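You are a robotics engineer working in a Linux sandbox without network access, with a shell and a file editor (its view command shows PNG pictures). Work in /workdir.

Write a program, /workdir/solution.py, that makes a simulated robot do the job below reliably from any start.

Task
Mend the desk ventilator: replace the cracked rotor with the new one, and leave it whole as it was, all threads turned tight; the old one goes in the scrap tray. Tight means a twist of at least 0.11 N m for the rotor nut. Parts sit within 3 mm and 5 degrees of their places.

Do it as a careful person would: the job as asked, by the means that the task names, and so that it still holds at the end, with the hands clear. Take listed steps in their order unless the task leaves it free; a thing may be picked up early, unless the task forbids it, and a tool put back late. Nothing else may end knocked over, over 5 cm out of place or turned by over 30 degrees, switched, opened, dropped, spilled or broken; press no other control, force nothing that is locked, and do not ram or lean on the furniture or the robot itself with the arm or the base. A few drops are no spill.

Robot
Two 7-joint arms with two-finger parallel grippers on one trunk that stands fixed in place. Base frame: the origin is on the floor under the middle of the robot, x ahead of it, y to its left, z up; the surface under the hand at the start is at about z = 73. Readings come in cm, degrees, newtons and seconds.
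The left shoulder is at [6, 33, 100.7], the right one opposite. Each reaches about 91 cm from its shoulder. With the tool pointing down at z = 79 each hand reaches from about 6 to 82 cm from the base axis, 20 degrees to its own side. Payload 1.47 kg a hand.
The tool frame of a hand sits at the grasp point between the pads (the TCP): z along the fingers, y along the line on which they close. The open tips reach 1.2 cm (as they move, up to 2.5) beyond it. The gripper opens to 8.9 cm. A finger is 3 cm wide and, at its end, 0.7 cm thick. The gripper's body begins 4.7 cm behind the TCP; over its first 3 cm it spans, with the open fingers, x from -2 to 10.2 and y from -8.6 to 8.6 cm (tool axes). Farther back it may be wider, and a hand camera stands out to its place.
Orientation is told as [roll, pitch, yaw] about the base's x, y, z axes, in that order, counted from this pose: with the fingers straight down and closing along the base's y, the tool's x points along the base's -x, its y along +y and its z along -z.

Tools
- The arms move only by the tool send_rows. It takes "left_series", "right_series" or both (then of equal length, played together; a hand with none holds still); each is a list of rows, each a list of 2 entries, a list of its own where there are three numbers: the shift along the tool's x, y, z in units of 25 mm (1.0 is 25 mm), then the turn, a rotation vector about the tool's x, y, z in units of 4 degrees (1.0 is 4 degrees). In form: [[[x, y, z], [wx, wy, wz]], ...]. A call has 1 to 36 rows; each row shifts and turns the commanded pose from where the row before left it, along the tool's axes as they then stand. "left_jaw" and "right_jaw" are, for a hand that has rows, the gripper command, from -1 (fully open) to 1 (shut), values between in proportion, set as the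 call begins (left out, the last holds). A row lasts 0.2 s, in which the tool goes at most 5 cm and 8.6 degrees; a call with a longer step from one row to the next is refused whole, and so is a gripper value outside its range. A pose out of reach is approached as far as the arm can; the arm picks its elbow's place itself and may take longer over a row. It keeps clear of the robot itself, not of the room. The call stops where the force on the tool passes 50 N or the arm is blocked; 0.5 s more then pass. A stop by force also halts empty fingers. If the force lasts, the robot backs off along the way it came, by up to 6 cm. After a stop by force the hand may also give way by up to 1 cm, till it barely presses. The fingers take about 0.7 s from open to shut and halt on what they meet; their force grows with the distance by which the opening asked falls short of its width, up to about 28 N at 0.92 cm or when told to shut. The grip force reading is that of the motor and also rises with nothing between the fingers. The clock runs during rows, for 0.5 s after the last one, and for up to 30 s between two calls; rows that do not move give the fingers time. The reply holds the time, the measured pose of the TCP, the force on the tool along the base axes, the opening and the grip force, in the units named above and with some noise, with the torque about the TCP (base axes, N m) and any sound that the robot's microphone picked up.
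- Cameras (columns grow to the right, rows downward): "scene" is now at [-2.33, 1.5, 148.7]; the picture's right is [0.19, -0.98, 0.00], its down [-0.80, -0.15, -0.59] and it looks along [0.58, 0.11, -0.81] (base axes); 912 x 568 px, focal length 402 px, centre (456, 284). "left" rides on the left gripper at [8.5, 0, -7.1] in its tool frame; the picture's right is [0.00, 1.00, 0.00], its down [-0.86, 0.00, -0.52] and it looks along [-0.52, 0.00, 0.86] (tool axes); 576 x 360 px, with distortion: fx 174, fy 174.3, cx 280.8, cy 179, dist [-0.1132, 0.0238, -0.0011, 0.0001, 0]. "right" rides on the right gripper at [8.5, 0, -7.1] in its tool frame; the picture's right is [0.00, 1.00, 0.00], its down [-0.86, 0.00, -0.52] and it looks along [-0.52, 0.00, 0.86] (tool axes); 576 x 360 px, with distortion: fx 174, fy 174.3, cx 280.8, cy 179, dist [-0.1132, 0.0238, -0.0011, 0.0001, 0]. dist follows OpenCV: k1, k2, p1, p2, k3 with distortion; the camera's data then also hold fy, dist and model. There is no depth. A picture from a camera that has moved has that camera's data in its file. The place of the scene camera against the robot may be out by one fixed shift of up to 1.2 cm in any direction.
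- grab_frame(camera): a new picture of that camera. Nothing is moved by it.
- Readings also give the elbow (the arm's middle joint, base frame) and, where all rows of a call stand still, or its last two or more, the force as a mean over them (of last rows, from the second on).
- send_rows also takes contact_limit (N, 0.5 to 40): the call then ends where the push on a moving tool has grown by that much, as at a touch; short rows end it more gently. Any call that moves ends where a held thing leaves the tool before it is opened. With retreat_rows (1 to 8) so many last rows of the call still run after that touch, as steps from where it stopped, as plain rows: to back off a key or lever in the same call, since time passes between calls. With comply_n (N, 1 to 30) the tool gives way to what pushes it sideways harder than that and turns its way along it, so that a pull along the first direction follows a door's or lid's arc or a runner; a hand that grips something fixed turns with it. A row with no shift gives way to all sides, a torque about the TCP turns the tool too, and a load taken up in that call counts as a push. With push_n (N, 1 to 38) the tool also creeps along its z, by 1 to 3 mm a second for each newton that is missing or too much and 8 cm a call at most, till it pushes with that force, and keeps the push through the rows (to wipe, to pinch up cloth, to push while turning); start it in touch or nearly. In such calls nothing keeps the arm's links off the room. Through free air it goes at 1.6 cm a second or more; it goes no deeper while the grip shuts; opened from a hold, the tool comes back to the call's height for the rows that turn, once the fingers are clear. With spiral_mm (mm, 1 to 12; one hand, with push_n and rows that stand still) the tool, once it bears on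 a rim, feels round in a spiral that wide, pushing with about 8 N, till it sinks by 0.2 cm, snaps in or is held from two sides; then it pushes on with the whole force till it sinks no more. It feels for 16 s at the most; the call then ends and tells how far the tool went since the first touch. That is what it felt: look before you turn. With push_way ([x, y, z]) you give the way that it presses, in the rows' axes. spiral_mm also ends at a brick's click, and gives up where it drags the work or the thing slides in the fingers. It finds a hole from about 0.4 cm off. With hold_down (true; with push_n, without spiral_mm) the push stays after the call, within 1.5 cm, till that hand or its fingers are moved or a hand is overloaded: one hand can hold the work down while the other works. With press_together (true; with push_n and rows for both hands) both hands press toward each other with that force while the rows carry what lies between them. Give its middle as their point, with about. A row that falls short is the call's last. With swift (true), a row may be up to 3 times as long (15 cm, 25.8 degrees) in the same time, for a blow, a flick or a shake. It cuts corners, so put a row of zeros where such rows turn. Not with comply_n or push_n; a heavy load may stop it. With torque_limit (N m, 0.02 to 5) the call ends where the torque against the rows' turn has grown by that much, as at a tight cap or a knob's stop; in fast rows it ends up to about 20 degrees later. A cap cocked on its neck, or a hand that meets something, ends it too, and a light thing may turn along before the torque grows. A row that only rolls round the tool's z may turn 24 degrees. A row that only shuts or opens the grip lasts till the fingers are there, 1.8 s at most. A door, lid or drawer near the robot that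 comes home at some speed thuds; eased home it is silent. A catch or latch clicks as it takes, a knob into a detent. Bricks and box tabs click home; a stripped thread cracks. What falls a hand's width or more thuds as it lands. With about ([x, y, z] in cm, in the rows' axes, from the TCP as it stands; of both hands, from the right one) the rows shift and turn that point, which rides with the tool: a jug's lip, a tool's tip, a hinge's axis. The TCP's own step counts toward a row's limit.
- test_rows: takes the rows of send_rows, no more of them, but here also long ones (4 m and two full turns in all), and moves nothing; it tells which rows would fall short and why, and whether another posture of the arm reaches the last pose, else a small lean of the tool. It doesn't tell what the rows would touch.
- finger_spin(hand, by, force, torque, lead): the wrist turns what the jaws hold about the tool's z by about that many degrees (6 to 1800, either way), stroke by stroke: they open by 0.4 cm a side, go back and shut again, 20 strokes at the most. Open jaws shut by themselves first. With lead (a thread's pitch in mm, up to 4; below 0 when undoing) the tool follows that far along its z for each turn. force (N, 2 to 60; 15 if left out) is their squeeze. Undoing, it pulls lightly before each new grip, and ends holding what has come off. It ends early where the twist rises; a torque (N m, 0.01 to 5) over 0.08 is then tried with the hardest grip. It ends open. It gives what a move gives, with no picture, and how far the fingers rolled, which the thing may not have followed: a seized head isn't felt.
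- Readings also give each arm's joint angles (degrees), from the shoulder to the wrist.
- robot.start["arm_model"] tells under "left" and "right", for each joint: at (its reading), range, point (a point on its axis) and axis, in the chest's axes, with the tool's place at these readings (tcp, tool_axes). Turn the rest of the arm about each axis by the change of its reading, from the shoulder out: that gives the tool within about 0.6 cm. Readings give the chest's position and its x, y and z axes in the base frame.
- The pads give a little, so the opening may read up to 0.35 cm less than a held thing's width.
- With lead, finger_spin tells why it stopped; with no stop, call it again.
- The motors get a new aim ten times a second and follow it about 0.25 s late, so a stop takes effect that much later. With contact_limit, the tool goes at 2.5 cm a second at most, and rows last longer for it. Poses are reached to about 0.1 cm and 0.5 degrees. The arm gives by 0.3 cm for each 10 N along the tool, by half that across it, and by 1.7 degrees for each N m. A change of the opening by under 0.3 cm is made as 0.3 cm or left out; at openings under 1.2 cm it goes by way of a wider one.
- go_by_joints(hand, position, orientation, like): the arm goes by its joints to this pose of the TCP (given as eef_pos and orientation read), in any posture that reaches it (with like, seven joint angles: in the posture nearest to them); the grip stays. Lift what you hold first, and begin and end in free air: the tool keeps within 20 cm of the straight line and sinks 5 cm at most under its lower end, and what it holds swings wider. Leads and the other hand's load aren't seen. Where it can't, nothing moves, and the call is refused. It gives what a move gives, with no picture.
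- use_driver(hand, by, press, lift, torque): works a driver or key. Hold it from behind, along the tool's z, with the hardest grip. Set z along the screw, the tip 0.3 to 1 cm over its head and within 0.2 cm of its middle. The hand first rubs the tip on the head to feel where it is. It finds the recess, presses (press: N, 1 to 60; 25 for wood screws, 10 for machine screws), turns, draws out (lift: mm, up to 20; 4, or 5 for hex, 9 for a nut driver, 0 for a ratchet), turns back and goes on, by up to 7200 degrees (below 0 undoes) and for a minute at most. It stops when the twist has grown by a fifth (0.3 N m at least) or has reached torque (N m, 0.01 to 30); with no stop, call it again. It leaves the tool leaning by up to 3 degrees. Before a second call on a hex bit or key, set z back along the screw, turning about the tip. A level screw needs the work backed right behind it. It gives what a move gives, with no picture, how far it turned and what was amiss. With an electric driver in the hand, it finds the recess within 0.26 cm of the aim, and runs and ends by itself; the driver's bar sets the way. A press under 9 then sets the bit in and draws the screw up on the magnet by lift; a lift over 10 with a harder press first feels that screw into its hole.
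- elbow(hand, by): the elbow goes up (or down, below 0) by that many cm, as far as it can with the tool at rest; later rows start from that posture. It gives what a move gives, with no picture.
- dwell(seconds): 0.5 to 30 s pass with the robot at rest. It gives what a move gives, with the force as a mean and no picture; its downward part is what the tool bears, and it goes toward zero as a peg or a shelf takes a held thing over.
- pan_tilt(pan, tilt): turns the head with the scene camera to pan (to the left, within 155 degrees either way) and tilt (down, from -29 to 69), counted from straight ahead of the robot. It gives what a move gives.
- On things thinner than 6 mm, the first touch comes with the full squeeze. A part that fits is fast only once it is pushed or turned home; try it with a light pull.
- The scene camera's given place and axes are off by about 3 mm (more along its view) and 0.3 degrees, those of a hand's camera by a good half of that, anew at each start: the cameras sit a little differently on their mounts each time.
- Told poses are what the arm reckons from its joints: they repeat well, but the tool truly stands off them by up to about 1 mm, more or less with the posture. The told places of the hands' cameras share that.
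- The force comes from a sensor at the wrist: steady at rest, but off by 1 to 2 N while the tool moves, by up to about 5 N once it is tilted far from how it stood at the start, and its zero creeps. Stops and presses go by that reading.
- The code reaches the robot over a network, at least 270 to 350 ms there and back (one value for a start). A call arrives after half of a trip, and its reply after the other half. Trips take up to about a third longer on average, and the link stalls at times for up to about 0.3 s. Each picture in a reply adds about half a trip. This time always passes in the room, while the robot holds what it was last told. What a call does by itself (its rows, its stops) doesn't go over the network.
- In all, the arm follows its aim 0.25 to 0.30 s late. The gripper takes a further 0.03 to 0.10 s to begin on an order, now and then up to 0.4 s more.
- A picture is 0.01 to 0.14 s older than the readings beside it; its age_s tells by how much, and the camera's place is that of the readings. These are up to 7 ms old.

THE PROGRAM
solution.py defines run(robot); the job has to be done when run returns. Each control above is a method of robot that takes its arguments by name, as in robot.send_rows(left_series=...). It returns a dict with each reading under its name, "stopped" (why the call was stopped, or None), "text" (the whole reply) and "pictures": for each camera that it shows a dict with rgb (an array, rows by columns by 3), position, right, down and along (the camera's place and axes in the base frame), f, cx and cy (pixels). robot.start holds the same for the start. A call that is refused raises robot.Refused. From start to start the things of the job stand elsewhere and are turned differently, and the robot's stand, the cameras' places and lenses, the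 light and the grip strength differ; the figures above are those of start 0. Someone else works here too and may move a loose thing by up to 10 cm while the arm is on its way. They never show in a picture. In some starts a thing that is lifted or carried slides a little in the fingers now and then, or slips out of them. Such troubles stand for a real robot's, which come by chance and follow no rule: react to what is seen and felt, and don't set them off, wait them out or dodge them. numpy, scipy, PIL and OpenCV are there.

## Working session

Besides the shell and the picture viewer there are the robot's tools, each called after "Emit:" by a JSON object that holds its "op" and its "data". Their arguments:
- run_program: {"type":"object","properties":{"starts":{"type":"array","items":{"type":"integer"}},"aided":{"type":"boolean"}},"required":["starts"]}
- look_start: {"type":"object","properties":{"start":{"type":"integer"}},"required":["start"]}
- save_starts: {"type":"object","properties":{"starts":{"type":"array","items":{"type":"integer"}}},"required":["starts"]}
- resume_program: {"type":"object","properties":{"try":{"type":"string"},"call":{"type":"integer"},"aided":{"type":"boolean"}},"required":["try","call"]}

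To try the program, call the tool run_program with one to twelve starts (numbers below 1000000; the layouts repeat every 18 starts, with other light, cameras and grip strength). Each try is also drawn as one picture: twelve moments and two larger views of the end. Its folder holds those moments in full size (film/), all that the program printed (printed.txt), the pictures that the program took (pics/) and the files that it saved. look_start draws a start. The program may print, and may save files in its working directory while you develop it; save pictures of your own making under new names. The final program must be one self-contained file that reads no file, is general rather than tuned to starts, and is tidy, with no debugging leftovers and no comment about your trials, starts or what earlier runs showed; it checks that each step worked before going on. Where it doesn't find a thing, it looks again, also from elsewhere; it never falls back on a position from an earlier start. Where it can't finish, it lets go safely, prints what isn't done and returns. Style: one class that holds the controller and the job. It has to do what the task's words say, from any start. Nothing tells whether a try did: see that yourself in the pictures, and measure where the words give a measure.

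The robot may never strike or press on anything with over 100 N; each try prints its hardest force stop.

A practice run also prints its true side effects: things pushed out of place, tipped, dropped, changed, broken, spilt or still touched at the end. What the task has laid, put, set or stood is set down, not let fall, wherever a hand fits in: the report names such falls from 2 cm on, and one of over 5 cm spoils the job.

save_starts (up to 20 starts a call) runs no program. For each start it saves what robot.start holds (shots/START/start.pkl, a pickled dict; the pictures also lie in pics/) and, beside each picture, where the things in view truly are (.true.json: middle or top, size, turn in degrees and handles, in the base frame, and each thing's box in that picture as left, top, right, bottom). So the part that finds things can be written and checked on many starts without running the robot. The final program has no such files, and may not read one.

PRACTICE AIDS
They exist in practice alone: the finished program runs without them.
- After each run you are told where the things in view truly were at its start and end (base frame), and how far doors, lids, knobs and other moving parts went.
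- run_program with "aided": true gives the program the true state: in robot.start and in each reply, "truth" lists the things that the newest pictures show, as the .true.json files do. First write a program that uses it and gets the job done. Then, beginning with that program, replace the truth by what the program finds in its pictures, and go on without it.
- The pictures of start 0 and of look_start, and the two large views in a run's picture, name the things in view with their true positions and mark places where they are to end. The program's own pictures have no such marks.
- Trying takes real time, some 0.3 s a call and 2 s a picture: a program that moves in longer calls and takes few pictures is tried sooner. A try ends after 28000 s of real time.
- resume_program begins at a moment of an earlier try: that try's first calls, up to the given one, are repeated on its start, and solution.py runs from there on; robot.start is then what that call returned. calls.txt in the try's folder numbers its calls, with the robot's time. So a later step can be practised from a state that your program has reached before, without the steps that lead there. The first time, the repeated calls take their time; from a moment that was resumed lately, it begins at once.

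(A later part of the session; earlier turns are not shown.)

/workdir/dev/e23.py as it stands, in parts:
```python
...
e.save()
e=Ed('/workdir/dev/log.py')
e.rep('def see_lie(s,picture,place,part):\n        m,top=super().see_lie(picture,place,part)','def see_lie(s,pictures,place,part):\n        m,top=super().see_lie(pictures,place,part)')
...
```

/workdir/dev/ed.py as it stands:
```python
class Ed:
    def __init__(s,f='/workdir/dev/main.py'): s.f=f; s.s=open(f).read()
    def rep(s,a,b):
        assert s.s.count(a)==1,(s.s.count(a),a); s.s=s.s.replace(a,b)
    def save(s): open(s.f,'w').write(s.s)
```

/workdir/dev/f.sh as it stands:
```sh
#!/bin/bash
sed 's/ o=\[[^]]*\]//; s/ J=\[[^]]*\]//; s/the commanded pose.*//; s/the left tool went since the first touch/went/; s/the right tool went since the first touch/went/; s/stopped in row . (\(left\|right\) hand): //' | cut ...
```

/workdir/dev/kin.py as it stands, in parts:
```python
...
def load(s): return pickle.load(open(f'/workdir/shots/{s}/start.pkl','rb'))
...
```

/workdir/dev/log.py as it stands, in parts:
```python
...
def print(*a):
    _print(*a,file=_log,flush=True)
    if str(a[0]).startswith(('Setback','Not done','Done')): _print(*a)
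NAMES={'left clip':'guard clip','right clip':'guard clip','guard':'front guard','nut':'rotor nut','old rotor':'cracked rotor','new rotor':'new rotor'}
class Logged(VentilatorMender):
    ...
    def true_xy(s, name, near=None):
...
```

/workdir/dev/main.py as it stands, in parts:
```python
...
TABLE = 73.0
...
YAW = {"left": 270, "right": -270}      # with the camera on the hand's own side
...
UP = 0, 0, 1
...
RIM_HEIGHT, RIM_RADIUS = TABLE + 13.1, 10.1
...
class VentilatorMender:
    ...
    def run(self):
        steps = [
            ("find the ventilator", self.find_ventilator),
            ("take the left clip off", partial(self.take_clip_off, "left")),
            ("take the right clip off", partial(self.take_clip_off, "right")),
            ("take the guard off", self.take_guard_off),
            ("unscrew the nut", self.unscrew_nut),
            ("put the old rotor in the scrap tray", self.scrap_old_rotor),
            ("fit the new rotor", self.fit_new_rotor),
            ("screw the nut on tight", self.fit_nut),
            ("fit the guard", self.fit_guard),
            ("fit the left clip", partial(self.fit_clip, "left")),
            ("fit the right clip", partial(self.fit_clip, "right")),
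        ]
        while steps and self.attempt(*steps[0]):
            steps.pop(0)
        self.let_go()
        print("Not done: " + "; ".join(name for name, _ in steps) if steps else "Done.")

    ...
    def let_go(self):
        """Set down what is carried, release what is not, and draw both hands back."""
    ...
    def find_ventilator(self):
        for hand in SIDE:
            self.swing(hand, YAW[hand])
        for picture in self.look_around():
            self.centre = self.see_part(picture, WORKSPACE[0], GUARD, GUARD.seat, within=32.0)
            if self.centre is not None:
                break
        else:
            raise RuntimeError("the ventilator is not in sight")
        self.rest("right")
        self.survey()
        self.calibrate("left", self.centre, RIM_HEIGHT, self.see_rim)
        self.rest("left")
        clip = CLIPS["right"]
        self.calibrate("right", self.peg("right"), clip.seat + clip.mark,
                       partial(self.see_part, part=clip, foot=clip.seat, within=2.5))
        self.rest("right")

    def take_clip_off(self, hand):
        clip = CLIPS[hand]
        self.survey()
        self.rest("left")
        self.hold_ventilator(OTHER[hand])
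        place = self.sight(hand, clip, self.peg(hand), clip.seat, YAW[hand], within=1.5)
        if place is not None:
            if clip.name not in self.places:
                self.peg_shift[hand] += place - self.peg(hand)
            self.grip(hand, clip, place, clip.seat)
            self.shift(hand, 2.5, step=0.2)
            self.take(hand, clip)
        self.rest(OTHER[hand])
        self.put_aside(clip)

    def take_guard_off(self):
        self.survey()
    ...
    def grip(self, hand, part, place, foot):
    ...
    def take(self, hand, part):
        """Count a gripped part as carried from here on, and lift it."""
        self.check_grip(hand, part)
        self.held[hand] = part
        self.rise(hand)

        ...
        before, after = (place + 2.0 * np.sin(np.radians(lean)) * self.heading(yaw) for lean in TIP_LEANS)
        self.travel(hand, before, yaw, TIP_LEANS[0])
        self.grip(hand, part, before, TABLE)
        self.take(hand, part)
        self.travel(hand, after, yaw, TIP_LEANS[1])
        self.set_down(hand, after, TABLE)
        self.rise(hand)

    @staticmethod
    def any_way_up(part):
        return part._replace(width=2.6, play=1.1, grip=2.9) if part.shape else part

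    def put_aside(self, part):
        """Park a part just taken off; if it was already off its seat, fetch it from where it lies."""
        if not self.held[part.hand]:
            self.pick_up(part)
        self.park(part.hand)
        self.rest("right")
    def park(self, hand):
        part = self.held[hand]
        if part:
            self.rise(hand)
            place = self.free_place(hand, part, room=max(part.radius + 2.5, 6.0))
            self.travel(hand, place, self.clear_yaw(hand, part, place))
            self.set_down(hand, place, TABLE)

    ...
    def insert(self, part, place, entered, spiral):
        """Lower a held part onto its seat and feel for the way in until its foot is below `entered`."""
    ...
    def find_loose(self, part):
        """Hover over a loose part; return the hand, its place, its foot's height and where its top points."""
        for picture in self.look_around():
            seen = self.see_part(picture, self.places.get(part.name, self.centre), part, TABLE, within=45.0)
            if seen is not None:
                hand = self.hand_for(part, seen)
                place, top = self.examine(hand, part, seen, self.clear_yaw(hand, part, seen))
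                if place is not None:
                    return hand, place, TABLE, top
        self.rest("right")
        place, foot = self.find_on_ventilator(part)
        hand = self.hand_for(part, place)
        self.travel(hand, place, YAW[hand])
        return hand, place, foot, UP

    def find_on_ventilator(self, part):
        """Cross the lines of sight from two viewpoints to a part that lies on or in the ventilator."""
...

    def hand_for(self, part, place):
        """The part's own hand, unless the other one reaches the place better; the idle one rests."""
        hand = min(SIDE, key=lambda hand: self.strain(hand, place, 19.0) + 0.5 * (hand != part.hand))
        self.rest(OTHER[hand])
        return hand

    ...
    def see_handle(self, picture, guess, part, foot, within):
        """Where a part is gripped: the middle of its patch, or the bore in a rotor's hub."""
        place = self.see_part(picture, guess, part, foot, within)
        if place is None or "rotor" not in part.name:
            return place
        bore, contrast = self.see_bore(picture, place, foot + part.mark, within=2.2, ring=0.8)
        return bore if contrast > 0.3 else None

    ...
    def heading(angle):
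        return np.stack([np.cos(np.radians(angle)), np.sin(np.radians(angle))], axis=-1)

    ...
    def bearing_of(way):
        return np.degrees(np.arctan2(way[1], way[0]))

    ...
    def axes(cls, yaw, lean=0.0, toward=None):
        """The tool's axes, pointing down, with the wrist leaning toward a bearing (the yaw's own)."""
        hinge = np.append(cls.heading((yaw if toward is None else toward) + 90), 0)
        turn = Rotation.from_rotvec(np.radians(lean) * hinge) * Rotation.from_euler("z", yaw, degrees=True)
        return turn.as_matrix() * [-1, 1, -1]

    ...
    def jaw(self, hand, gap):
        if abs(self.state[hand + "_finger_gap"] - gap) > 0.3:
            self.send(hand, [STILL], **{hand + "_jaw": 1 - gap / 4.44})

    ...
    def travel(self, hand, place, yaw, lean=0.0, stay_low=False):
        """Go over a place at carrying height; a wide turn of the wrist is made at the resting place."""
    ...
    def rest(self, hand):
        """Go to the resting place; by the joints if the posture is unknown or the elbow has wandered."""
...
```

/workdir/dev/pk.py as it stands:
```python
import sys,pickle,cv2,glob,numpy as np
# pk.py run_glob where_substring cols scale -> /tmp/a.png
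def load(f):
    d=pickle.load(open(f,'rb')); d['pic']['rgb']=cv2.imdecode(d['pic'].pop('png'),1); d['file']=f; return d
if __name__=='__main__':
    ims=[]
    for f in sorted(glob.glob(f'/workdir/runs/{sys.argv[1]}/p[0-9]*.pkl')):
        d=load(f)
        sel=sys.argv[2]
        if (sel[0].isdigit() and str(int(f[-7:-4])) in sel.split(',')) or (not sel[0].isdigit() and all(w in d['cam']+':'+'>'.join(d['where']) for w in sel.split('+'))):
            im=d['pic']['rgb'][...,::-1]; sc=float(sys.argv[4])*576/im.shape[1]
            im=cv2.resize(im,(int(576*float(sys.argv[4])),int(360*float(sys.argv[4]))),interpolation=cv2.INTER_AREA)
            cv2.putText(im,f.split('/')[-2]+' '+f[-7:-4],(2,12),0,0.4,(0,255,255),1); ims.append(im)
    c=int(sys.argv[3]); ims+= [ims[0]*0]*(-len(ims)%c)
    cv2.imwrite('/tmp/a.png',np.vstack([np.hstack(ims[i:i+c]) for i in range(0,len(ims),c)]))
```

View /tmp/b.png

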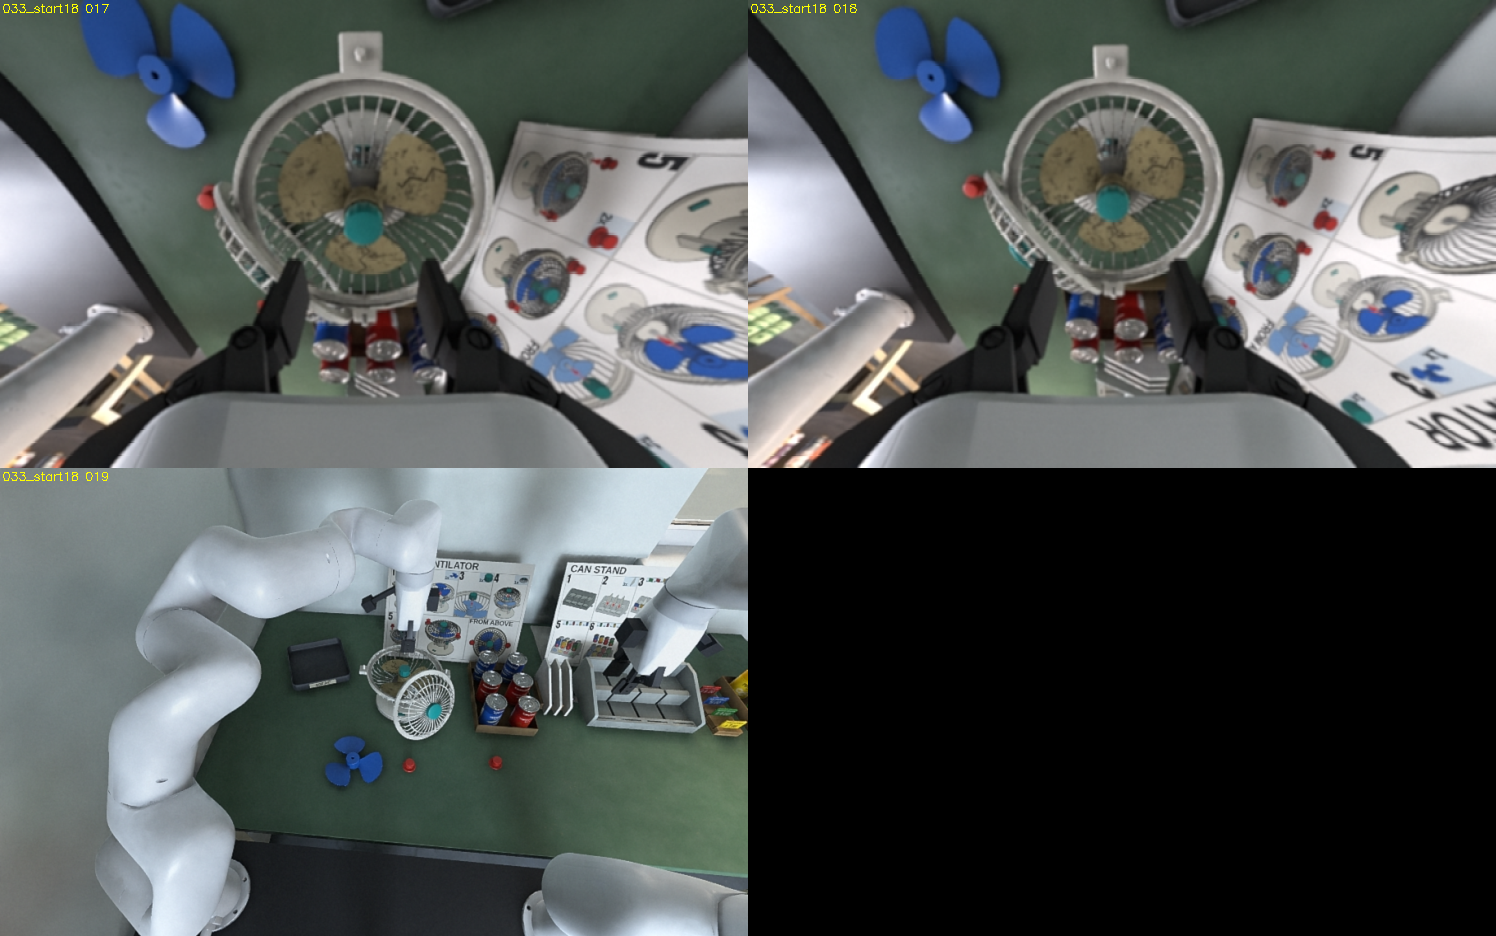

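View /tmp/a.png

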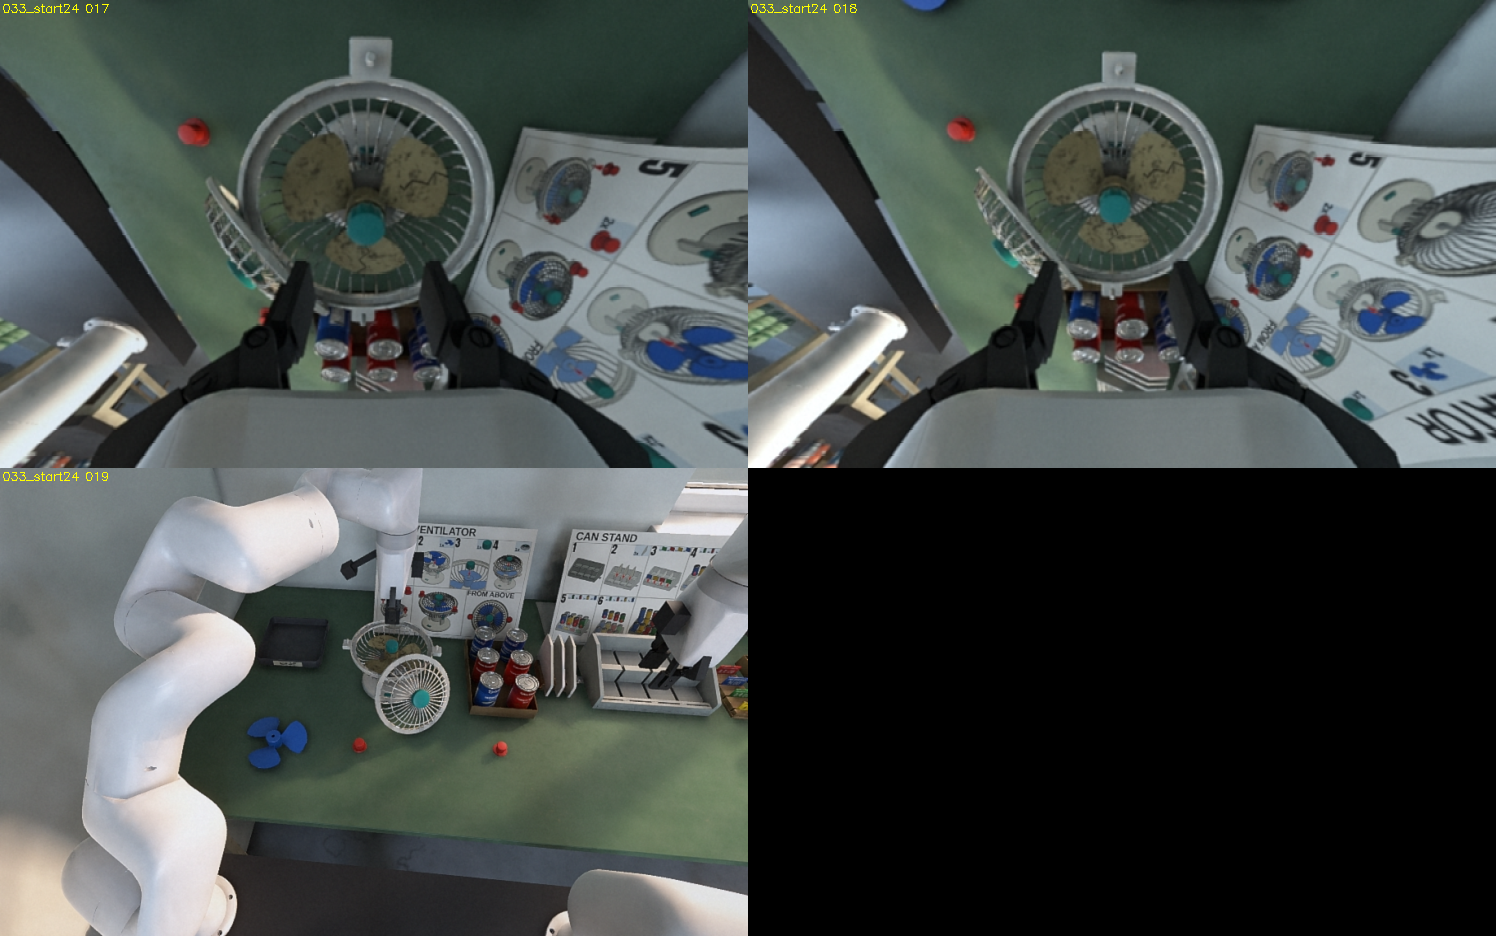

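```bash
cd /workdir && cat > /tmp/e.py <<'EOF'
import sys; sys.path.insert(0,'/workdir/dev')
from ed import Ed
e=Ed()
e.rep('''    @staticmethod
    def any_way_up(part):''','''    def lay_flat(self, part, guess):
        """If a wide part leans against the ventilator, take it along its own axis and park it; return its place."""
        self.rest("right")
        yaw = self.bearing_of(guess - self.centre) % 360
        stations = guess + [(12, -4), (12, 4)] @ self.heading(np.array([yaw, yaw + 90]))
        mark = self.triangulate(part, guess, TABLE + 6.0, stations, yaw, lean=30)
        if mark is None or mark[2] < TABLE + part.mark + 2.0:
            return guess
        yaw = self.bearing_of(mark[:2] - self.centre) % 360
        steepness = min((mark[2] - TABLE) / np.hypot(part.radius, part.mark), 0.995)
        lean = np.degrees(np.arcsin(steepness) - np.arctan2(part.mark, part.radius))
        point = mark - (part.grip - part.mark) * self.axes(yaw, lean)[:, 2]
        self.travel("left", point[:2], yaw, lean)
        self.grip("left", part, point[:2], point[2] - part.grip)
        self.take("left", part)
        self.park("left")
        return self.places[part.name]

    @staticmethod
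    def any_way_up(part):''')
e.rep('''            if seen is not None:
                hand = self.hand_for(part, seen)
''','''            if seen is not None:
                if not part.shape and np.linalg.norm(seen - self.centre) < RIM_RADIUS + part.radius + 2.0:
                    seen = self.lay_flat(part, seen)
                hand = self.hand_for(part, seen)
''')
a=e.s.index('        self.rest("right")\n        place, foot = self.find_on_ventilator(part)')
b=e.s.index('    def hand_for(self')
e.s=e.s[:a]+'''        self.rest("right")
        mark = self.triangulate(part, self.centre, part.seat, self.centre + [(0, 0), (-6, 0)], YAW["left"])
        if mark is None or np.linalg.norm(mark[:2] - self.centre) > 13.0:
            raise RuntimeError(f"the {part.name} is nowhere to be seen")
        hand = self.hand_for(part, mark[:2])
        self.travel(hand, mark[:2], YAW[hand])
        return hand, mark[:2], mark[2] - part.mark, UP

    def triangulate(self, part, guess, foot, stations, yaw, lean=0.0):
        """Where the left camera's lines of sight to a part meet, taken with the tool at two stations."""
        eyes, ways = [], []
        for station in stations:
            self.travel("left", station, yaw, lean)
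            self.jaw("left", 8.8)
            picture = self.picture("left")
            place = self.see_handle(picture, guess, part, foot, within=12.0)
            if place is None:
                return None
            eyes.append(picture["position"])
            ways.append(np.append(place, foot + part.mark) - eyes[-1])
        lengths = np.linalg.lstsq(np.column_stack([ways[0], -ways[1]]), eyes[1] - eyes[0], rcond=None)[0]
        first, second = np.array(eyes) + lengths[:, None] * np.array(ways)
        return (first + second) / 2 if np.linalg.norm(first - second) < 1.0 else None

'''+e.s[b:]
e.save()
EOF
python3 /tmp/e.py
cat > dev/mkres.py <<'EOF'
import sys,pickle,glob,numpy as np
# mkres.py run last_pic first_step [extra file] -> solution.py that resumes the job
run,last,first=sys.argv[1],int(sys.argv[2]),int(sys.argv[3])
sh={}
for i in range(1,last+1):
    d=pickle.load(open(f'/workdir/runs/{run}/p{i:03d}.pkl','rb'))
    if d['shift'] is not None: sh[d['cam']]=d['shift'].tolist()
src=open('/workdir/dev/main.py').read().replace('        while steps and self.attempt','        steps=steps[self.FIRST:self.LAST]\n        while steps and self.attempt')
src+=open('/workdir/dev/log.py').read()+f'''
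class Resumed(Logged):
    FIRST={first}; LAST={sys.argv[4] if len(sys.argv)>4 else None}
    def triangulate(s,part,*a,**k):
        m=super().triangulate(part,*a,**k); c,t=s.true_xy(NAMES[part.name],a[0])
        print('      TRI',m,t); return m
    def run(s):
        s.centre=np.array({d['centre'].tolist()}); s.bearing=90.
        s.camera_shift={{k:np.array(v) for k,v in {sh}.items()}}
        s.places={{k:np.array(v) for k,v in { {k:v.tolist() for k,v in d['places'].items()} }.items()}}
        s.let_go()
        super().run()
Main=Resumed
'''
open('/workdir/solution.py','w').write(src)
print(sh,d['centre'],d['places'])
EOF
python3 dev/mkres.py 033_start18 17 3 5 && python3 -c "import ast;ast.parse(open('/workdir/solution.py').read())"
```

```text
{'left': [-0.19897621955792782, 0.12549839853374387, 0.0], 'right': [0.07406374311621672, 0.12759329928998994, 0.0]} [58.94584749 -1.89332354] {'left clip': array([38.06, -4.51]), 'right clip': array([ 40.55, -26.9 ]), 'guard': array([45.6 , -8.98])}
```

Emit:
{"op": "resume_program", "data": {"try": "033_start18", "call": 110, "aided": true}}

```text
start 18: the program ran to its end; ended at 600 s after 76 calls; force stops 0; side effects: none; picture: runs/034_start18/film.png
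truly, at the start (base frame, cm): new rotor middle [38.2, 9.9, 74.4], turned 17.0 degrees; front guard middle [59.0, -2.0, 87.9], turned -90.0 degrees; rotor nut middle [59.0, -2.0, 86.0], turned -90.0 degrees; guard clip middle [59.0, 8.8, 87.2], turned -90.0 degrees; guard clip middle [59.0, -12.8, 87.2], turned -90.0 degrees; cracked rotor middle [59.0, -2.6, 83.6], turned -90.0 degrees; scrap top [71.0, 25.2, 73.4], turned -70.0 degrees; herring can middle [53.7, -26.3, 77.8], turned -56.0 degrees; tomato paste can middle [53.7, -34.6, 77.8], turned -73.0 degrees; desk ventilator middle [59.0, -2.0, 80.1], turned -90.0 degrees; tomato paste can middle [62.0, -26.3, 77.8], turned -100.0 degrees; tomato paste can middle [62.0, -34.6, 77.8], turned -88.0 degrees; card tray middle [62.0, -30.5, 74.7], turned -90.0 degrees; herring can middle [70.3, -26.3, 77.8], turned -140.0 degrees; scrap tray middle [71.0, 25.2, 74.4], turned -70.0 degrees; herring can middle [70.3, -34.6, 77.8], turned -139.0 degrees
truly, at the end (base frame, cm): new rotor middle [38.2, 9.9, 74.4], turned 17.0 degrees; front guard middle [30.6, -16.9, 75.4], turned -76.0 degrees; rotor nut middle [39.6, 21.5, 74.0], turned -87.0 degrees; guard clip middle [38.0, -4.6, 74.0], turned -120.0 degrees; guard clip middle [40.6, -26.7, 74.0], turned -87.0 degrees; cracked rotor middle [58.9, -2.5, 83.6], turned -89.0 degrees; scrap top [71.0, 25.2, 73.4], turned -70.0 degrees; tomato paste can middle [53.7, -34.6, 77.8], turned -73.0 degrees; herring can middle [53.7, -26.3, 77.8], turned -56.0 degrees; tomato paste can middle [62.0, -34.6, 77.8], turned -88.0 degrees; divider middle [64.0, -42.7, 78.2], turned -90.0 degrees; divider middle [64.0, -45.5, 78.2], turned -90.0 degrees; divider middle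 [64.0, -48.3, 78.2], turned -90.0 degrees; tomato paste can middle [62.0, -26.3, 77.8], turned -100.0 degrees; divider block middle [64.0, -45.5, 74.2], turned 0.0 degrees; card tray middle [62.0, -30.5, 74.7], turned -90.0 degrees
Done.
```

```bash
cd /workdir && sed -n 1,62p runs/034_start18/log.txt | sed 's/take_guard_off>put_aside>//; s/the commanded pose.*//' | cut -c1-260; python3 dev/pk.py "034_start18" "3,4,5,6,7,8" 2 1.2
```

```text
#1 258.8 let_go>rest>swing l  p=[44.02,22.07,103.96] o=[0.2,-0.1,-90.1] F=[-0.1,0.1,-0.1] Tz=0.0 gap=0.0 J=[18,-16,-2,122,-1,74,106] 
#2 263.0 take_guard_off>survey>measure>travel l  p=[58.98,-1.91,97.05] o=[0.0,0.2,-90.1] F=[-0.1,0.2,-0.1] Tz=0.0 gap=0.0 J=[29,34,6,69,-4,77,125] 
#3 265.4 take_guard_off>survey>measure>jaw l  p=[58.85,-1.98,96.87] o=[-0.1,0.2,-90.1] F=[-0.2,-0.2,0.1] Tz=0.0 gap=5.99 J=[30,34,6,69,-4,77,125] 
#4 267.3 take_guard_off>survey>measure>approach l  p=[59.0,-1.83,94.49] o=[-0.1,-0.2,-89.6] F=[-0.3,0.1,0.2] Tz=0.01 gap=5.99 J=[29,34,6,73,-3,73,126] 
#5 PIC 1 left take_guard_off>survey>measure
      CLIP [38.0, -4.6, 74.0] 0
      CLIP [40.6, -26.7, 74.0] 0
#6 270.5 take_guard_off>sight>measure>approach l  p=[59.0,-1.86,98.16] o=[0.0,0.2,-90.1] F=[-0.1,-0.1,0.0] Tz=0.01 gap=5.99 J=[30,34,6,67,-4,79,125] 
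#7 PIC 2 left take_guard_off>sight>measure
#8 272.5 pick_up>find_loose>look_around>scene l  p=[59.0,-1.87,98.17] o=[0.0,0.2,-90.1] F=[-0.1,-0.1,0.1] Tz=0.0 gap=5.99 J=[30,34,6,67,-4,79,125] 
#9 PIC 3 scene pick_up>find_loose>look_around>scene
#10 276.3 pick_up>find_loose>lay_flat>triangulate>triangulate>travel l  p=[41.9,-18.21,97.03] o=[-0.1,29.9,-126.7] F=[-0.3,0.3,0.3] Tz=-0.03 gap=5.99 J=[63,48,6,49,-30,99,120] 
#11 277.8 pick_up>find_loose>lay_flat>triangulate>triangulate>jaw l  p=[41.94,-18.16,97.01] o=[-0.1,29.9,-126.6] F=[-0.2,0.3,0.3] Tz=-0.03 gap=8.81 J=[62,48,6,49,-30,99,120] 
#12 PIC 4 left pick_up>find_loose>lay_flat>triangulate>triangulate
#13 279.8 pick_up>find_loose>lay_flat>triangulate>triangulate>travel l  p=[43.69,-19.48,97.03] o=[0.0,29.8,-126.6] F=[-0.4,0.3,0.1] Tz=-0.04 gap=8.81 J=[64,64,3,20,-30,109,113] ['left hand out of reach,approached as far as the arm can: row 2 (row 2: the arm is
#14 PIC 5 left pick_up>find_loose>lay_flat>triangulate>triangulate
      TRI [48.23609004 -9.69446074 83.65576981] {'name': 'front guard', 'centre': [49.5, -8.9, 82.7], 'size': [19.2, 19.2, 4.9], 'yaw': -79.0, 'tilt': 64, 'foot_top_z': [69.4, 96.0]}
#15 282.6 pick_up>find_loose>lay_flat>travel l  p=[46.88,-10.63,96.95] o=[0.4,59.9,-144.0] F=[-1.2,0.2,0.4] Tz=-0.09 gap=8.81 J=[69,33,-4,86,-56,84,121] 
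#16 284.2 pick_up>find_loose>lay_flat>grip>jaw l  p=[46.89,-10.66,96.96] o=[-0.4,60.1,-144.6] F=[-1.3,0.0,0.6] Tz=-0.1 gap=6.1 J=[69,33,-4,86,-56,85,120] 
#17 289.1 pick_up>find_loose>lay_flat>grip>settle>approach l  p=[46.96,-10.7,87.04] o=[0.3,59.9,-144.0] F=[-1.1,0.1,0.6] Tz=-0.1 gap=6.1 J=[69,41,-4,88,-58,78,129] 
#18 290.2 pick_up>find_loose>lay_flat>grip>settle l  p=[46.84,-10.71,87.17] o=[0.4,59.9,-143.9] F=[-1.0,0.1,0.5] Tz=-0.08 gap=6.1 J=[69,41,-4,88,-58,78,129] 
#19 291.3 pick_up>find_loose>lay_flat>grip>settle l  p=[46.94,-10.57,87.01] o=[0.3,59.9,-144.0] F=[-1.1,0.3,0.6] Tz=-0.11 gap=6.1 J=[69,41,-4,89,-58,78,129] 
#20 293.3 pick_up>find_loose>lay_flat>grip l  p=[46.93,-10.67,84.64] o=[0.3,59.9,-144.0] F=[-1.2,0.3,0.4] Tz=-0.13 gap=6.1 J=[69,44,-4,88,-58,77,131] 
#21 295.4 pick_up>find_loose>lay_flat>grip>jaw l  p=[46.91,-10.67,84.63] o=[0.3,59.9,-144.0] F=[-1.2,0.5,0.6] Tz=-0.14 gap=4.07 J=[69,44,-4,88,-58,77,131] 
#22 297.6 pick_up>find_loose>lay_flat>take>rise>shift l  p=[46.91,-10.63,95.11] o=[0.2,59.8,-144.0] F=[-1.1,0.2,0.0] Tz=-0.11 gap=4.07 J=[69,34,-4,87,-56,83,122] inhand [-0.06,0.03,3.7] tilt 64 
#23 301.2 pick_up>find_loose>lay_flat>park>free_place>rest l  p=[43.85,21.44,103.67] o=[-0.6,0.0,-144.5] F=[0.2,0.1,-0.7] Tz=0.01 gap=4.03 J=[47,-18,-26,122,-8,75,60] inhand [-0.06,0.05,4.27] tilt 4 ['the left forearm leant on something,up to 45 N','hardest pr
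#24 PIC 6 scene pick_up>find_loose>lay_flat>park>free_place>scene
      CHANGED front guard [49.5, -8.9, 82.7] -79.0 -> [43.8, 21.5, 99.4] -101.0 4
#25 306.3 pick_up>find_loose>lay_flat>park>travel l  p=[30.92,-16.77,97.53] o=[0.7,-0.4,-119.4] F=[0.0,0.0,-0.6] Tz=0.0 gap=4.03 J=[65,16,-2,96,0,68,124] inhand [-0.09,-0.01,4.23] tilt 4 ['the left forearm leant on something,up to 45 N','hardest press of base,
#26 308.2 pick_up>find_loose>lay_flat>park>set_down l  p=[30.49,-16.85,87.22] o=[0.5,-0.1,-119.4] F=[0.0,0.1,-0.4] Tz=0.0 gap=4.03 J=[65,22,-1,105,0,53,124] inhand [-0.08,-0.09,4.22] tilt 4 ['hardest press of base,trunk or arm so far: 45 N']
#27 311.6 pick_up>find_loose>lay_flat>park>set_down l  p=[30.46,-17.03,81.13] o=[0.5,-0.1,-119.5] F=[0.0,0.0,-0.7] Tz=0.01 gap=4.03 J=[65,27,-1,107,0,45,124] inhand [-0.08,-0.05,4.23] tilt 4 ['hardest press of base,trunk or arm so far: 45 N']
#28 314.5 pick_up>find_loose>lay_flat>park>set_down>touch l  p=[30.51,-17.05,79.72] o=[0.2,-0.2,-119.4] F=[0.2,-0.3,1.3] Tz=0.01 gap=4.03 J=[65,29,-1,107,1,43,124] inhand [-0.17,-0.04,4.22] tilt 0 ['hardest press of base,trunk or arm so far: 45 N','TOUCH']
#29 315.8 pick_up>find_loose>lay_flat>park>set_down>release>jaw l  p=[30.48,-17.03,79.72] o=[0.3,-0.1,-119.4] F=[0.0,0.1,-0.2] Tz=0.01 gap=5.62 J=[65,29,-1,108,1,43,124] ['hardest press of base,trunk or arm so far: 45 N']
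#30 317.3 pick_up>find_loose>lay_flat>park>set_down>release>shift l  p=[30.5,-17.05,82.77] o=[0.5,-0.3,-119.4] F=[-0.1,0.0,-0.1] Tz=0.01 gap=5.62 J=[65,26,-1,107,0,47,124] ['hardest press of base,trunk or arm so far: 45 N']
#31 319.3 pick_up>find_loose>examine>sight>measure>travel l  p=[30.47,-16.98,94.99] o=[0.3,0.1,-119.9] F=[0.0,0.0,-0.4] Tz=0.01 gap=5.62 J=[65,17,-1,98,0,65,124] ['hardest press of base,trunk or arm so far: 45 N']
#32 320.9 pick_up>find_loose>examine>sight>measure>jaw l  p=[30.48,-17.0,94.99] o=[0.3,0.1,-119.9] F=[-0.1,0.0,-0.2] Tz=0.0 gap=6.03 J=[65,17,-1,98,0,65,124] ['hardest press of base,trunk or arm so far: 45 N']
#33 325.7 pick_up>find_loose>examine>sight>measure>approach l  p=[30.48,-17.03,85.68] o=[-0.2,-0.1,-120.4] F=[0.0,-0.1,0.2] Tz=0.0 gap=6.03 J=[64,23,0,105,0,52,123] ['hardest press of base,trunk or arm so far: 45 N']
#34 PIC 7 left pick_up>find_loose>examine>sight>measure
      CHANGED front guard [43.8, 21.5, 99.4] -101.0 -> [30.3, -17.2, 75.4] -76.0 0
#35 328.9 pick_up>grip>settle>approach l  p=[30.28,-17.14,81.77] o=[-0.2,-0.1,-119.9] F=[0.0,0.0,0.1] Tz=0.01 gap=6.03 J=[64,27,0,106,0,47,124] ['hardest press of base,trunk or arm so far: 45 N']
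#36 330.0 pick_up>grip>settle l  p=[30.42,-17.11,81.69] o=[-0.2,-0.1,-119.9] F=[0.0,0.0,0.1] Tz=0.01 gap=6.03 J=[64,27,0,106,0,46,124] ['hardest press of base,trunk or arm so far: 45 N']
#37 331.1 pick_up>grip>settle l  p=[30.31,-17.15,81.82] o=[-0.2,-0.2,-119.9] F=[0.1,0.1,-0.1] Tz=0.01 gap=6.03 J=[64,27,0,106,0,47,124] ['hardest press of base,trunk or arm so far: 45 N']
#38 333.2 pick_up>grip l  p=[30.32,-17.2,79.19] o=[-0.2,-0.1,-119.9] F=[-0.1,0.2,0.1] Tz=0.01 gap=6.03 J=[64,30,0,107,0,43,124] ['hardest press of base,trunk or arm so far: 45 N']
#39 335.1 pick_up>grip>jaw l  p=[30.32,-17.2,79.19] o=[-0.2,-0.2,-119.9] F=[0.0,0.1,0.2] Tz=0.02 gap=4.07 J=[64,30,0,107,0,43,124] ['hardest press of base,trunk or arm so far: 45 N']
#40 337.6 pick_up>take>rise>shift l  p=[30.28,-17.23,95.02] o=[-0.3,-0.1,-119.9] F=[0.0,-0.1,-1.0] Tz=0.0 gap=4.03 J=[64,18,0,97,0,65,124] inhand [-0.01,-0.06,4.02] tilt 0 ['hardest press of base,trunk or arm so far: 45 N']
#41 342.1 park>free_place>rest l  p=[43.88,22.04,104.09] o=[0.1,0.3,-119.9] F=[-0.1,-0.2,-0.5] Tz=0.01 gap=4.03 J=[43,-18,-23,122,-8,75,83] inhand [0.04,-0.02,3.99] tilt 1 ['hardest press of base,trunk or arm so far: 45 N']
#42 PIC 8 scene park>free_place>scene
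      CHANGED front guard [30.3, -17.2, 75.4] -76.0 -> [43.9, 22.0, 100.1] -75.0 1
#43 347.1 park>travel l  p=[30.48,-16.96,97.14] o=[0.5,-0.1,-120.1] F=[0.0,-0.1,-0.6] Tz=0.0 gap=4.03 J=[64,16,0,96,0,68,124] inhand [-0.02,0.0,4.04] tilt 1 ['hardest press of base,trunk or arm so far: 45 N']
#44 348.8 park>set_down l  p=[30.4,-17.01,87.2] o=[0.2,-0.1,-120.1] F=[-0.2,0.2,-0.5] Tz=0.01 gap=4.03 J=[64,22,0,104,0,53,124] inhand [0.02,-0.02,4.0] tilt 0 ['hardest press of base,trunk or arm so far: 45 N']
#45 352.1 park>set_down l  p=[30.64,-16.94,81.26] o=[0.2,0.0,-120.1] F=[0.0,0.0,-0.7] Tz=0.01 gap=4.03 J=[64,27,0,107,0,46,124] inhand [0.01,-0.07,4.06] tilt 0 ['hardest press of base,trunk or arm so far: 45 N']
#46 355.3 park>set_down>touch l  p=[30.61,-16.97,79.5] o=[0.0,-0.1,-120.1] F=[0.2,-0.1,0.6] Tz=0.01 gap=4.03 J=[64,29,0,107,0,43,124] inhand [-0.02,0.01,4.0] tilt 0 ['hardest press of base,trunk or arm so far: 45 N','TOUCH']
#47 356.6 park>set_down>release>jaw l  p=[30.58,-16.95,79.48] o=[0.0,-0.1,-120.1] F=[-0.1,0.1,0.1] Tz=0.0 gap=5.62 J=[64,29,0,107,0,43,124] ['hardest press of base,trunk or arm so far: 45 N']
#48 358.2 park>set_down>release>shift l  p=[30.59,-16.97,82.51] o=[0.0,-0.1,-120.1] F=[0.0,0.2,-0.1] Tz=0.01 gap=5.62 J=[64,26,0,107,0,47,124] ['hardest press of base,trunk or arm so far: 45 N']
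#49 360.4 unscrew_nut>survey>measure>travel>rise>shift l  p=[30.58,-16.92,94.98] o=[0.0,-0.1,-120.1] F=[-0.3,0.0,-0.3] Tz=0.0 gap=5.62 J=[63,17,1,98,0,65,124] ['hardest press of base,trunk or arm so far: 45 N']
#50 363.9 unscrew_nut>survey>measure>travel l  p=[58.93,-1.93,94.94] o=[-0.2,-0.1,-90.1] F=[-0.2,0.2,0.1] Tz=0.0 gap=5.62 J=[41,35,-11,72,7,74,120] ['hardest press of base,trunk or arm so far: 45 N']
#51 365.6 unscrew_nut>survey>measure>jaw l  p=[58.93,-1.93,94.93] o=[-0.2,0.0,-90.2] F=[-0.1,0.1,-0.1] Tz=0.01 gap=6.03 J=[41,35,-11,72,7,74,120] ['hardest press of base,trunk or arm so far: 45 N']
#52 366.9 unscrew_nut>survey>measure>approach l  p=[58.97,-1.93,94.41] o=[0.4,0.0,-89.7] F=[-0.1,0.0,0.0] Tz=0.01 gap=6.03 J=[41,34,-11,74,6,72,120] ['hardest press of base,trunk or arm so far: 45 N']
#53 PIC 9 left unscrew_nut>survey>measure
      CHANGED front guard [43.9, 22.0, 100.1] -75.0 -> [30.6, -16.9, 75.4] -76.0 0
#54 368.9 unscrew_nut>grip>jaw l  p=[58.97,-1.93,94.42] o=[0.4,0.0,-89.7] F=[-0.1,0.0,0.1] Tz=0.01 gap=4.96 J=[41,34,-11,74,6,72,120] ['hardest press of base,trunk or arm so far: 45 N']
#55 371.8 unscrew_nut>grip>settle>approach l  p=[58.94,-1.82,90.32] o=[-0.1,0.0,-90.2] F=[-0.1,0.1,-0.2] Tz=0.01 gap=4.96 J=[41,36,-11,78,7,67,119] ['hardest press of base,trunk or arm so far: 45 N']
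```

View /tmp/a.png

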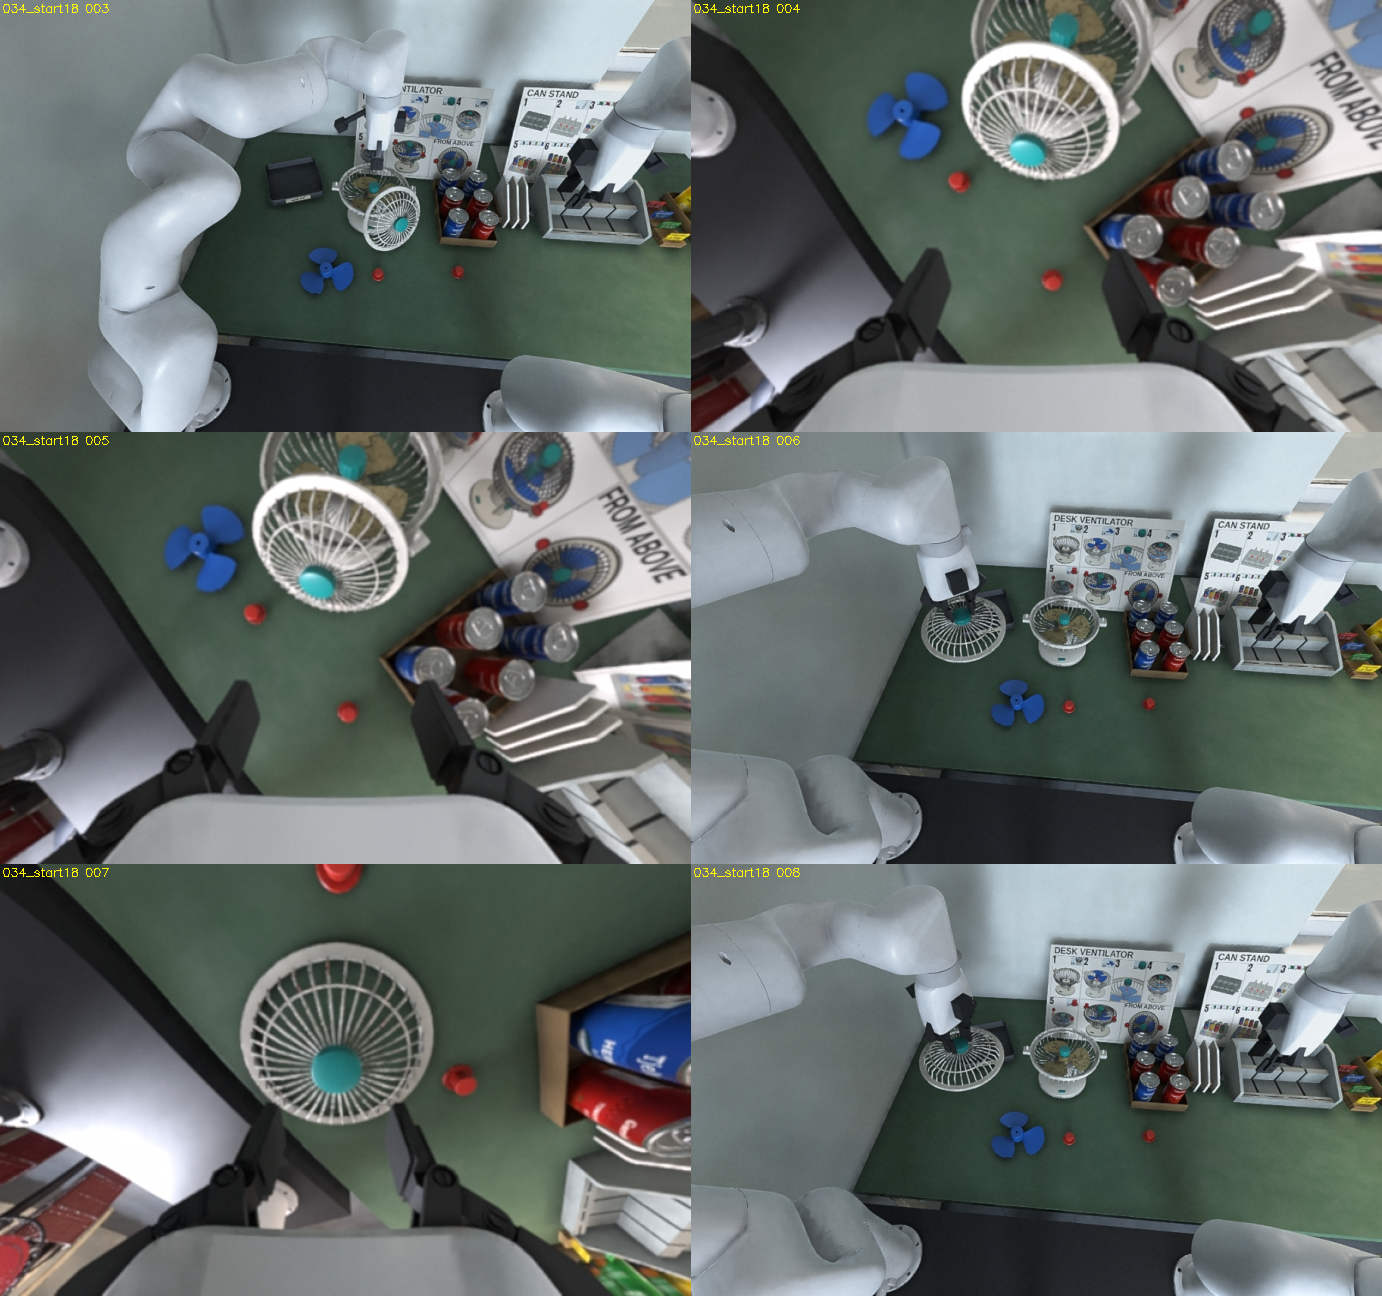

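```bash
cd /workdir && grep -c "leant" runs/03[2-4]*/log.txt; cat dev/kin.py | head -60; python3 - <<'EOF'
import pickle,glob,re
for f in ['runs/034_start18/p006.pkl','runs/034_start18/p008.pkl']:
    d=pickle.load(open(f,'rb')); print(d['state']['left_elbow'],d['state']['left_joint angles']); print(d['state']['text'])
for f in sorted(glob.glob('runs/03[23]*/log.txt')):
    J=[]
    for l in open(f):
        m=re.search(r' l (\{.*\})? ?p=\[([^\]]*)\].* J=\[([^\]]*)\]',l)
        if m:
            p=eval(m.group(2)); j=eval(m.group(3))
            J.append((j[2],j[0],j[1],p))
    print(f,min(J),max(J))
EOF
```

```text
runs/032_start14/log.txt:0
runs/032_start15/log.txt:0
runs/032_start3/log.txt:0
runs/033_start18/log.txt:0
runs/033_start19/log.txt:0
runs/033_start20/log.txt:0
runs/033_start21/log.txt:0
runs/033_start22/log.txt:0
runs/033_start23/log.txt:0
runs/033_start24/log.txt:0
runs/033_start25/log.txt:0
runs/033_start26/log.txt:0
runs/033_start27/log.txt:0
runs/033_start34/log.txt:0
runs/033_start35/log.txt:0
runs/034_start18/log.txt:2
import pickle, numpy as np, cv2
from scipy.spatial.transform import Rotation as Rot
def load(s): return pickle.load(open(f'/workdir/shots/{s}/start.pkl','rb'))
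def ray(p,u,v):
    if 'dist' in p:
        K=np.array([[p['f'],0,p['cx']],[0,p['fy'],p['cy']],[0,0,1]])
        x,y=cv2.undistortPoints(np.array([[[u,v]]],float),K,np.array(p['dist']))[0,0]
    else: x,y=(u-p['cx'])/p['f'],(v-p['cy'])/p['f']
    return x*p['right']+y*p['down']+p['along']
def onz(p,u,v,z):
    d=ray(p,u,v); return p['position']+d*(z-p['position'][2])/d[2]
def fk(m,q):
    R=np.eye(3); t=np.array([0,0,100.7]); pts=[]; axs=[]
    for a,p,d in zip(m['axis'],m['point'],np.radians(np.array(q)-m['at'])):
        a=np.array(a); p=np.array(p)
        pts.append(R@p+t); axs.append(R@a)
        Q=Rot.from_rotvec(a*d).as_matrix()
        t=t+R@(p-Q@p); R=R@Q
    return np.array(pts), np.array(axs), R@m['tcp']+t, R@np.array(m['tool_axes']).T
if __name__=='__main__':
    np.set_printoptions(precision=1,suppress=True)
    d=load(0); p=d['pictures']['scene']
    for uv in [(243,385),(300,272),(330,215),(470,155),(600,465)]: print(uv,onz(p,*uv,73))
    m=d['arm_model']['left']
    for q in [m['at'],[14,-42,2,145,1,77,69],[8,-42,7,145,4,77,102],[-29.7,71.5,100.4,87.4,-72.3,100.4,-174.8],[-22.1,103.0,131.0,102.1,-96.3,133.0,-128.5]]:
        P,A,t,R=fk(m,q); print(q,'\n p3',P[2],'elbow',P[3],A[3],'wrist',P[4],A[5],'tcp',t)
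    for s in range(18):
        d=load(s); print(s,d['left_eef_pos'],d['left_joint angles'],d['left_elbow'],d['right_eef_pos'],d['right_joint angles'],d['head pan, tilt'],d['pictures']['scene']['f'])
[4.5, 37.9, 130.01] [46.9, -18.1, -25.9, 121.8, -8.3, 75.2, 59.8]
t: 301.2
left_eef_pos: [43.85, 21.44, 103.67]
left_orientation: [-0.6, 0.0, -144.5]
left_force: [0.2, 0.1, -0.7]
left_wrist_torque: [-0.01, 0.03, 0.01]
left_finger_gap: 4.03
left_grip_force: 26.8
left_joint angles: [46.9, -18.1, -25.9, 121.8, -8.3, 75.2, 59.8]
left_elbow: [4.5, 37.9, 130.01]
right_eef_pos: [44.2, -42.1, 103.8]
right_orientation: [0.0, -0.1, 90.2]
right_force: [-0.2, 0.1, 0.2]
right_wrist_torque: [0.01, -0.03, 0.0]
right_finger_gap: 3.77
right_grip_force: 0.1
right_joint angles: [-9.0, -17.1, -3.7, 122.5, -1.1, 74.5, 77.5]
right_elbow: [2.42, -32.8, 130.2]
left joints allow a turn about the tool's z of: [290.0, -120.0]
the left forearm leant on something, up to 45 N
chest position: [0.09, -0.15, 100.71]
chest axes: [[1.0, 0.0, -0.001], [0.0, 1.0, 0.0015], [0.001, -0.0015, 1.0]]
head pan, tilt: [4.9, 51.9]
hardest press of base, trunk or arm so far: 44 N
[4.09, 37.6, 130.01] [42.8, -18.2, -22.9, 121.7, -7.5, 75.1, 82.9]
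t: 342.1
left_eef_pos: [43.88, 22.04, 104.09]
left_orientation: [0.1, 0.3, -119.9]
left_force: [-0.1, -0.2, -0.5]
left_wrist_torque: [0.02, -0.01, 0.01]
left_finger_gap: 4.03
left_grip_force: 26.9
left_joint angles: [42.8, -18.2, -22.9, 121.7, -7.5, 75.1, 82.9]
left_elbow: [4.09, 37.6, 130.01]
right_eef_pos: [44.09, -42.0, 103.92]
right_orientation: [-0.1, 0.0, 90.2]
right_force: [-0.3, -0.1, 0.0]
right_wrist_torque: [0.03, -0.04, 0.0]
right_finger_gap: 3.77
right_grip_force: 0.0
right_joint angles: [-9.1, -17.1, -3.7, 122.5, -1.1, 74.5, 77.5]
right_elbow: [2.42, -32.8, 130.2]
left joints allow a turn about the tool's z of: [310.0, -100.0]
chest position: [0.0, -0.01, 100.7]
chest axes: [[1.0, 0.0, 0.0], [0.0, 1.0, 0.0], [0.0, 0.0, 1.0]]
head pan, tilt: [4.9, 51.9]
hardest press of base, trunk or arm so far: 45 N
runs/032_start14/log.txt (-18, 40, 48, (63.73, -1.84, 94.84)) (35, 12, 51, (63.75, -2.0, 88.27))
runs/032_start15/log.txt (-21, 40, 40, (63.89, 3.04, 94.97)) (40, 2, 47, (63.94, 3.02, 88.33))
runs/032_start3/log.txt (-18, 46, 35, (58.86, -1.96, 95.0)) (42, 5, 44, (58.83, -1.85, 88.27))
runs/033_start18/log.txt (-2, 18, -16, (43.96, 22.0, 104.0)) (18, 32, 6, (38.02, -4.49, 95.05))
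runs/033_start19/log.txt (-18, 46, 35, (59.05, -1.9, 95.0)) (42, 5, 44, (59.07, -1.92, 88.19))
runs/033_start20/log.txt (-18, 45, 35, (59.01, -1.97, 95.04)) (42, 5, 44, (58.74, -1.97, 88.33))
runs/033_start21/log.txt (-18, 45, 34, (58.7, -1.95, 94.99)) (43, 4, 44, (58.73, -1.93, 88.32))
runs/033_start22/log.txt (-18, 43, 29, (58.96, 3.13, 94.86)) (43, -3, 38, (58.75, 3.48, 88.25))
runs/033_start23/log.txt (-17, 45, 36, (58.98, -2.05, 95.01)) (42, 5, 44, (58.96, -2.0, 88.29))
runs/033_start24/log.txt (-2, 18, -16, (43.96, 22.02, 103.99)) (11, 31, 33, (55.76, -5.69, 95.04))
runs/033_start25/log.txt (-21, 38, 35, (64.1, 7.99, 94.99)) (39, -4, 43, (64.05, 7.99, 88.29))
runs/033_start26/log.txt (-18, 46, 35, (59.0, -1.96, 94.97)) (42, 5, 44, (58.92, -1.99, 88.31))
runs/033_start27/log.txt (-18, 46, 35, (58.93, -2.0, 94.99)) (42, 5, 44, (59.06, -2.0, 88.28))
runs/033_start34/log.txt (-18, 45, 35, (58.82, -1.87, 95.05)) (43, 4, 44, (58.82, -1.92, 88.25))
runs/033_start35/log.txt (-18, 45, 35, (58.83, -1.91, 95.0)) (42, 5, 44, (58.81, -1.97, 88.22))
```

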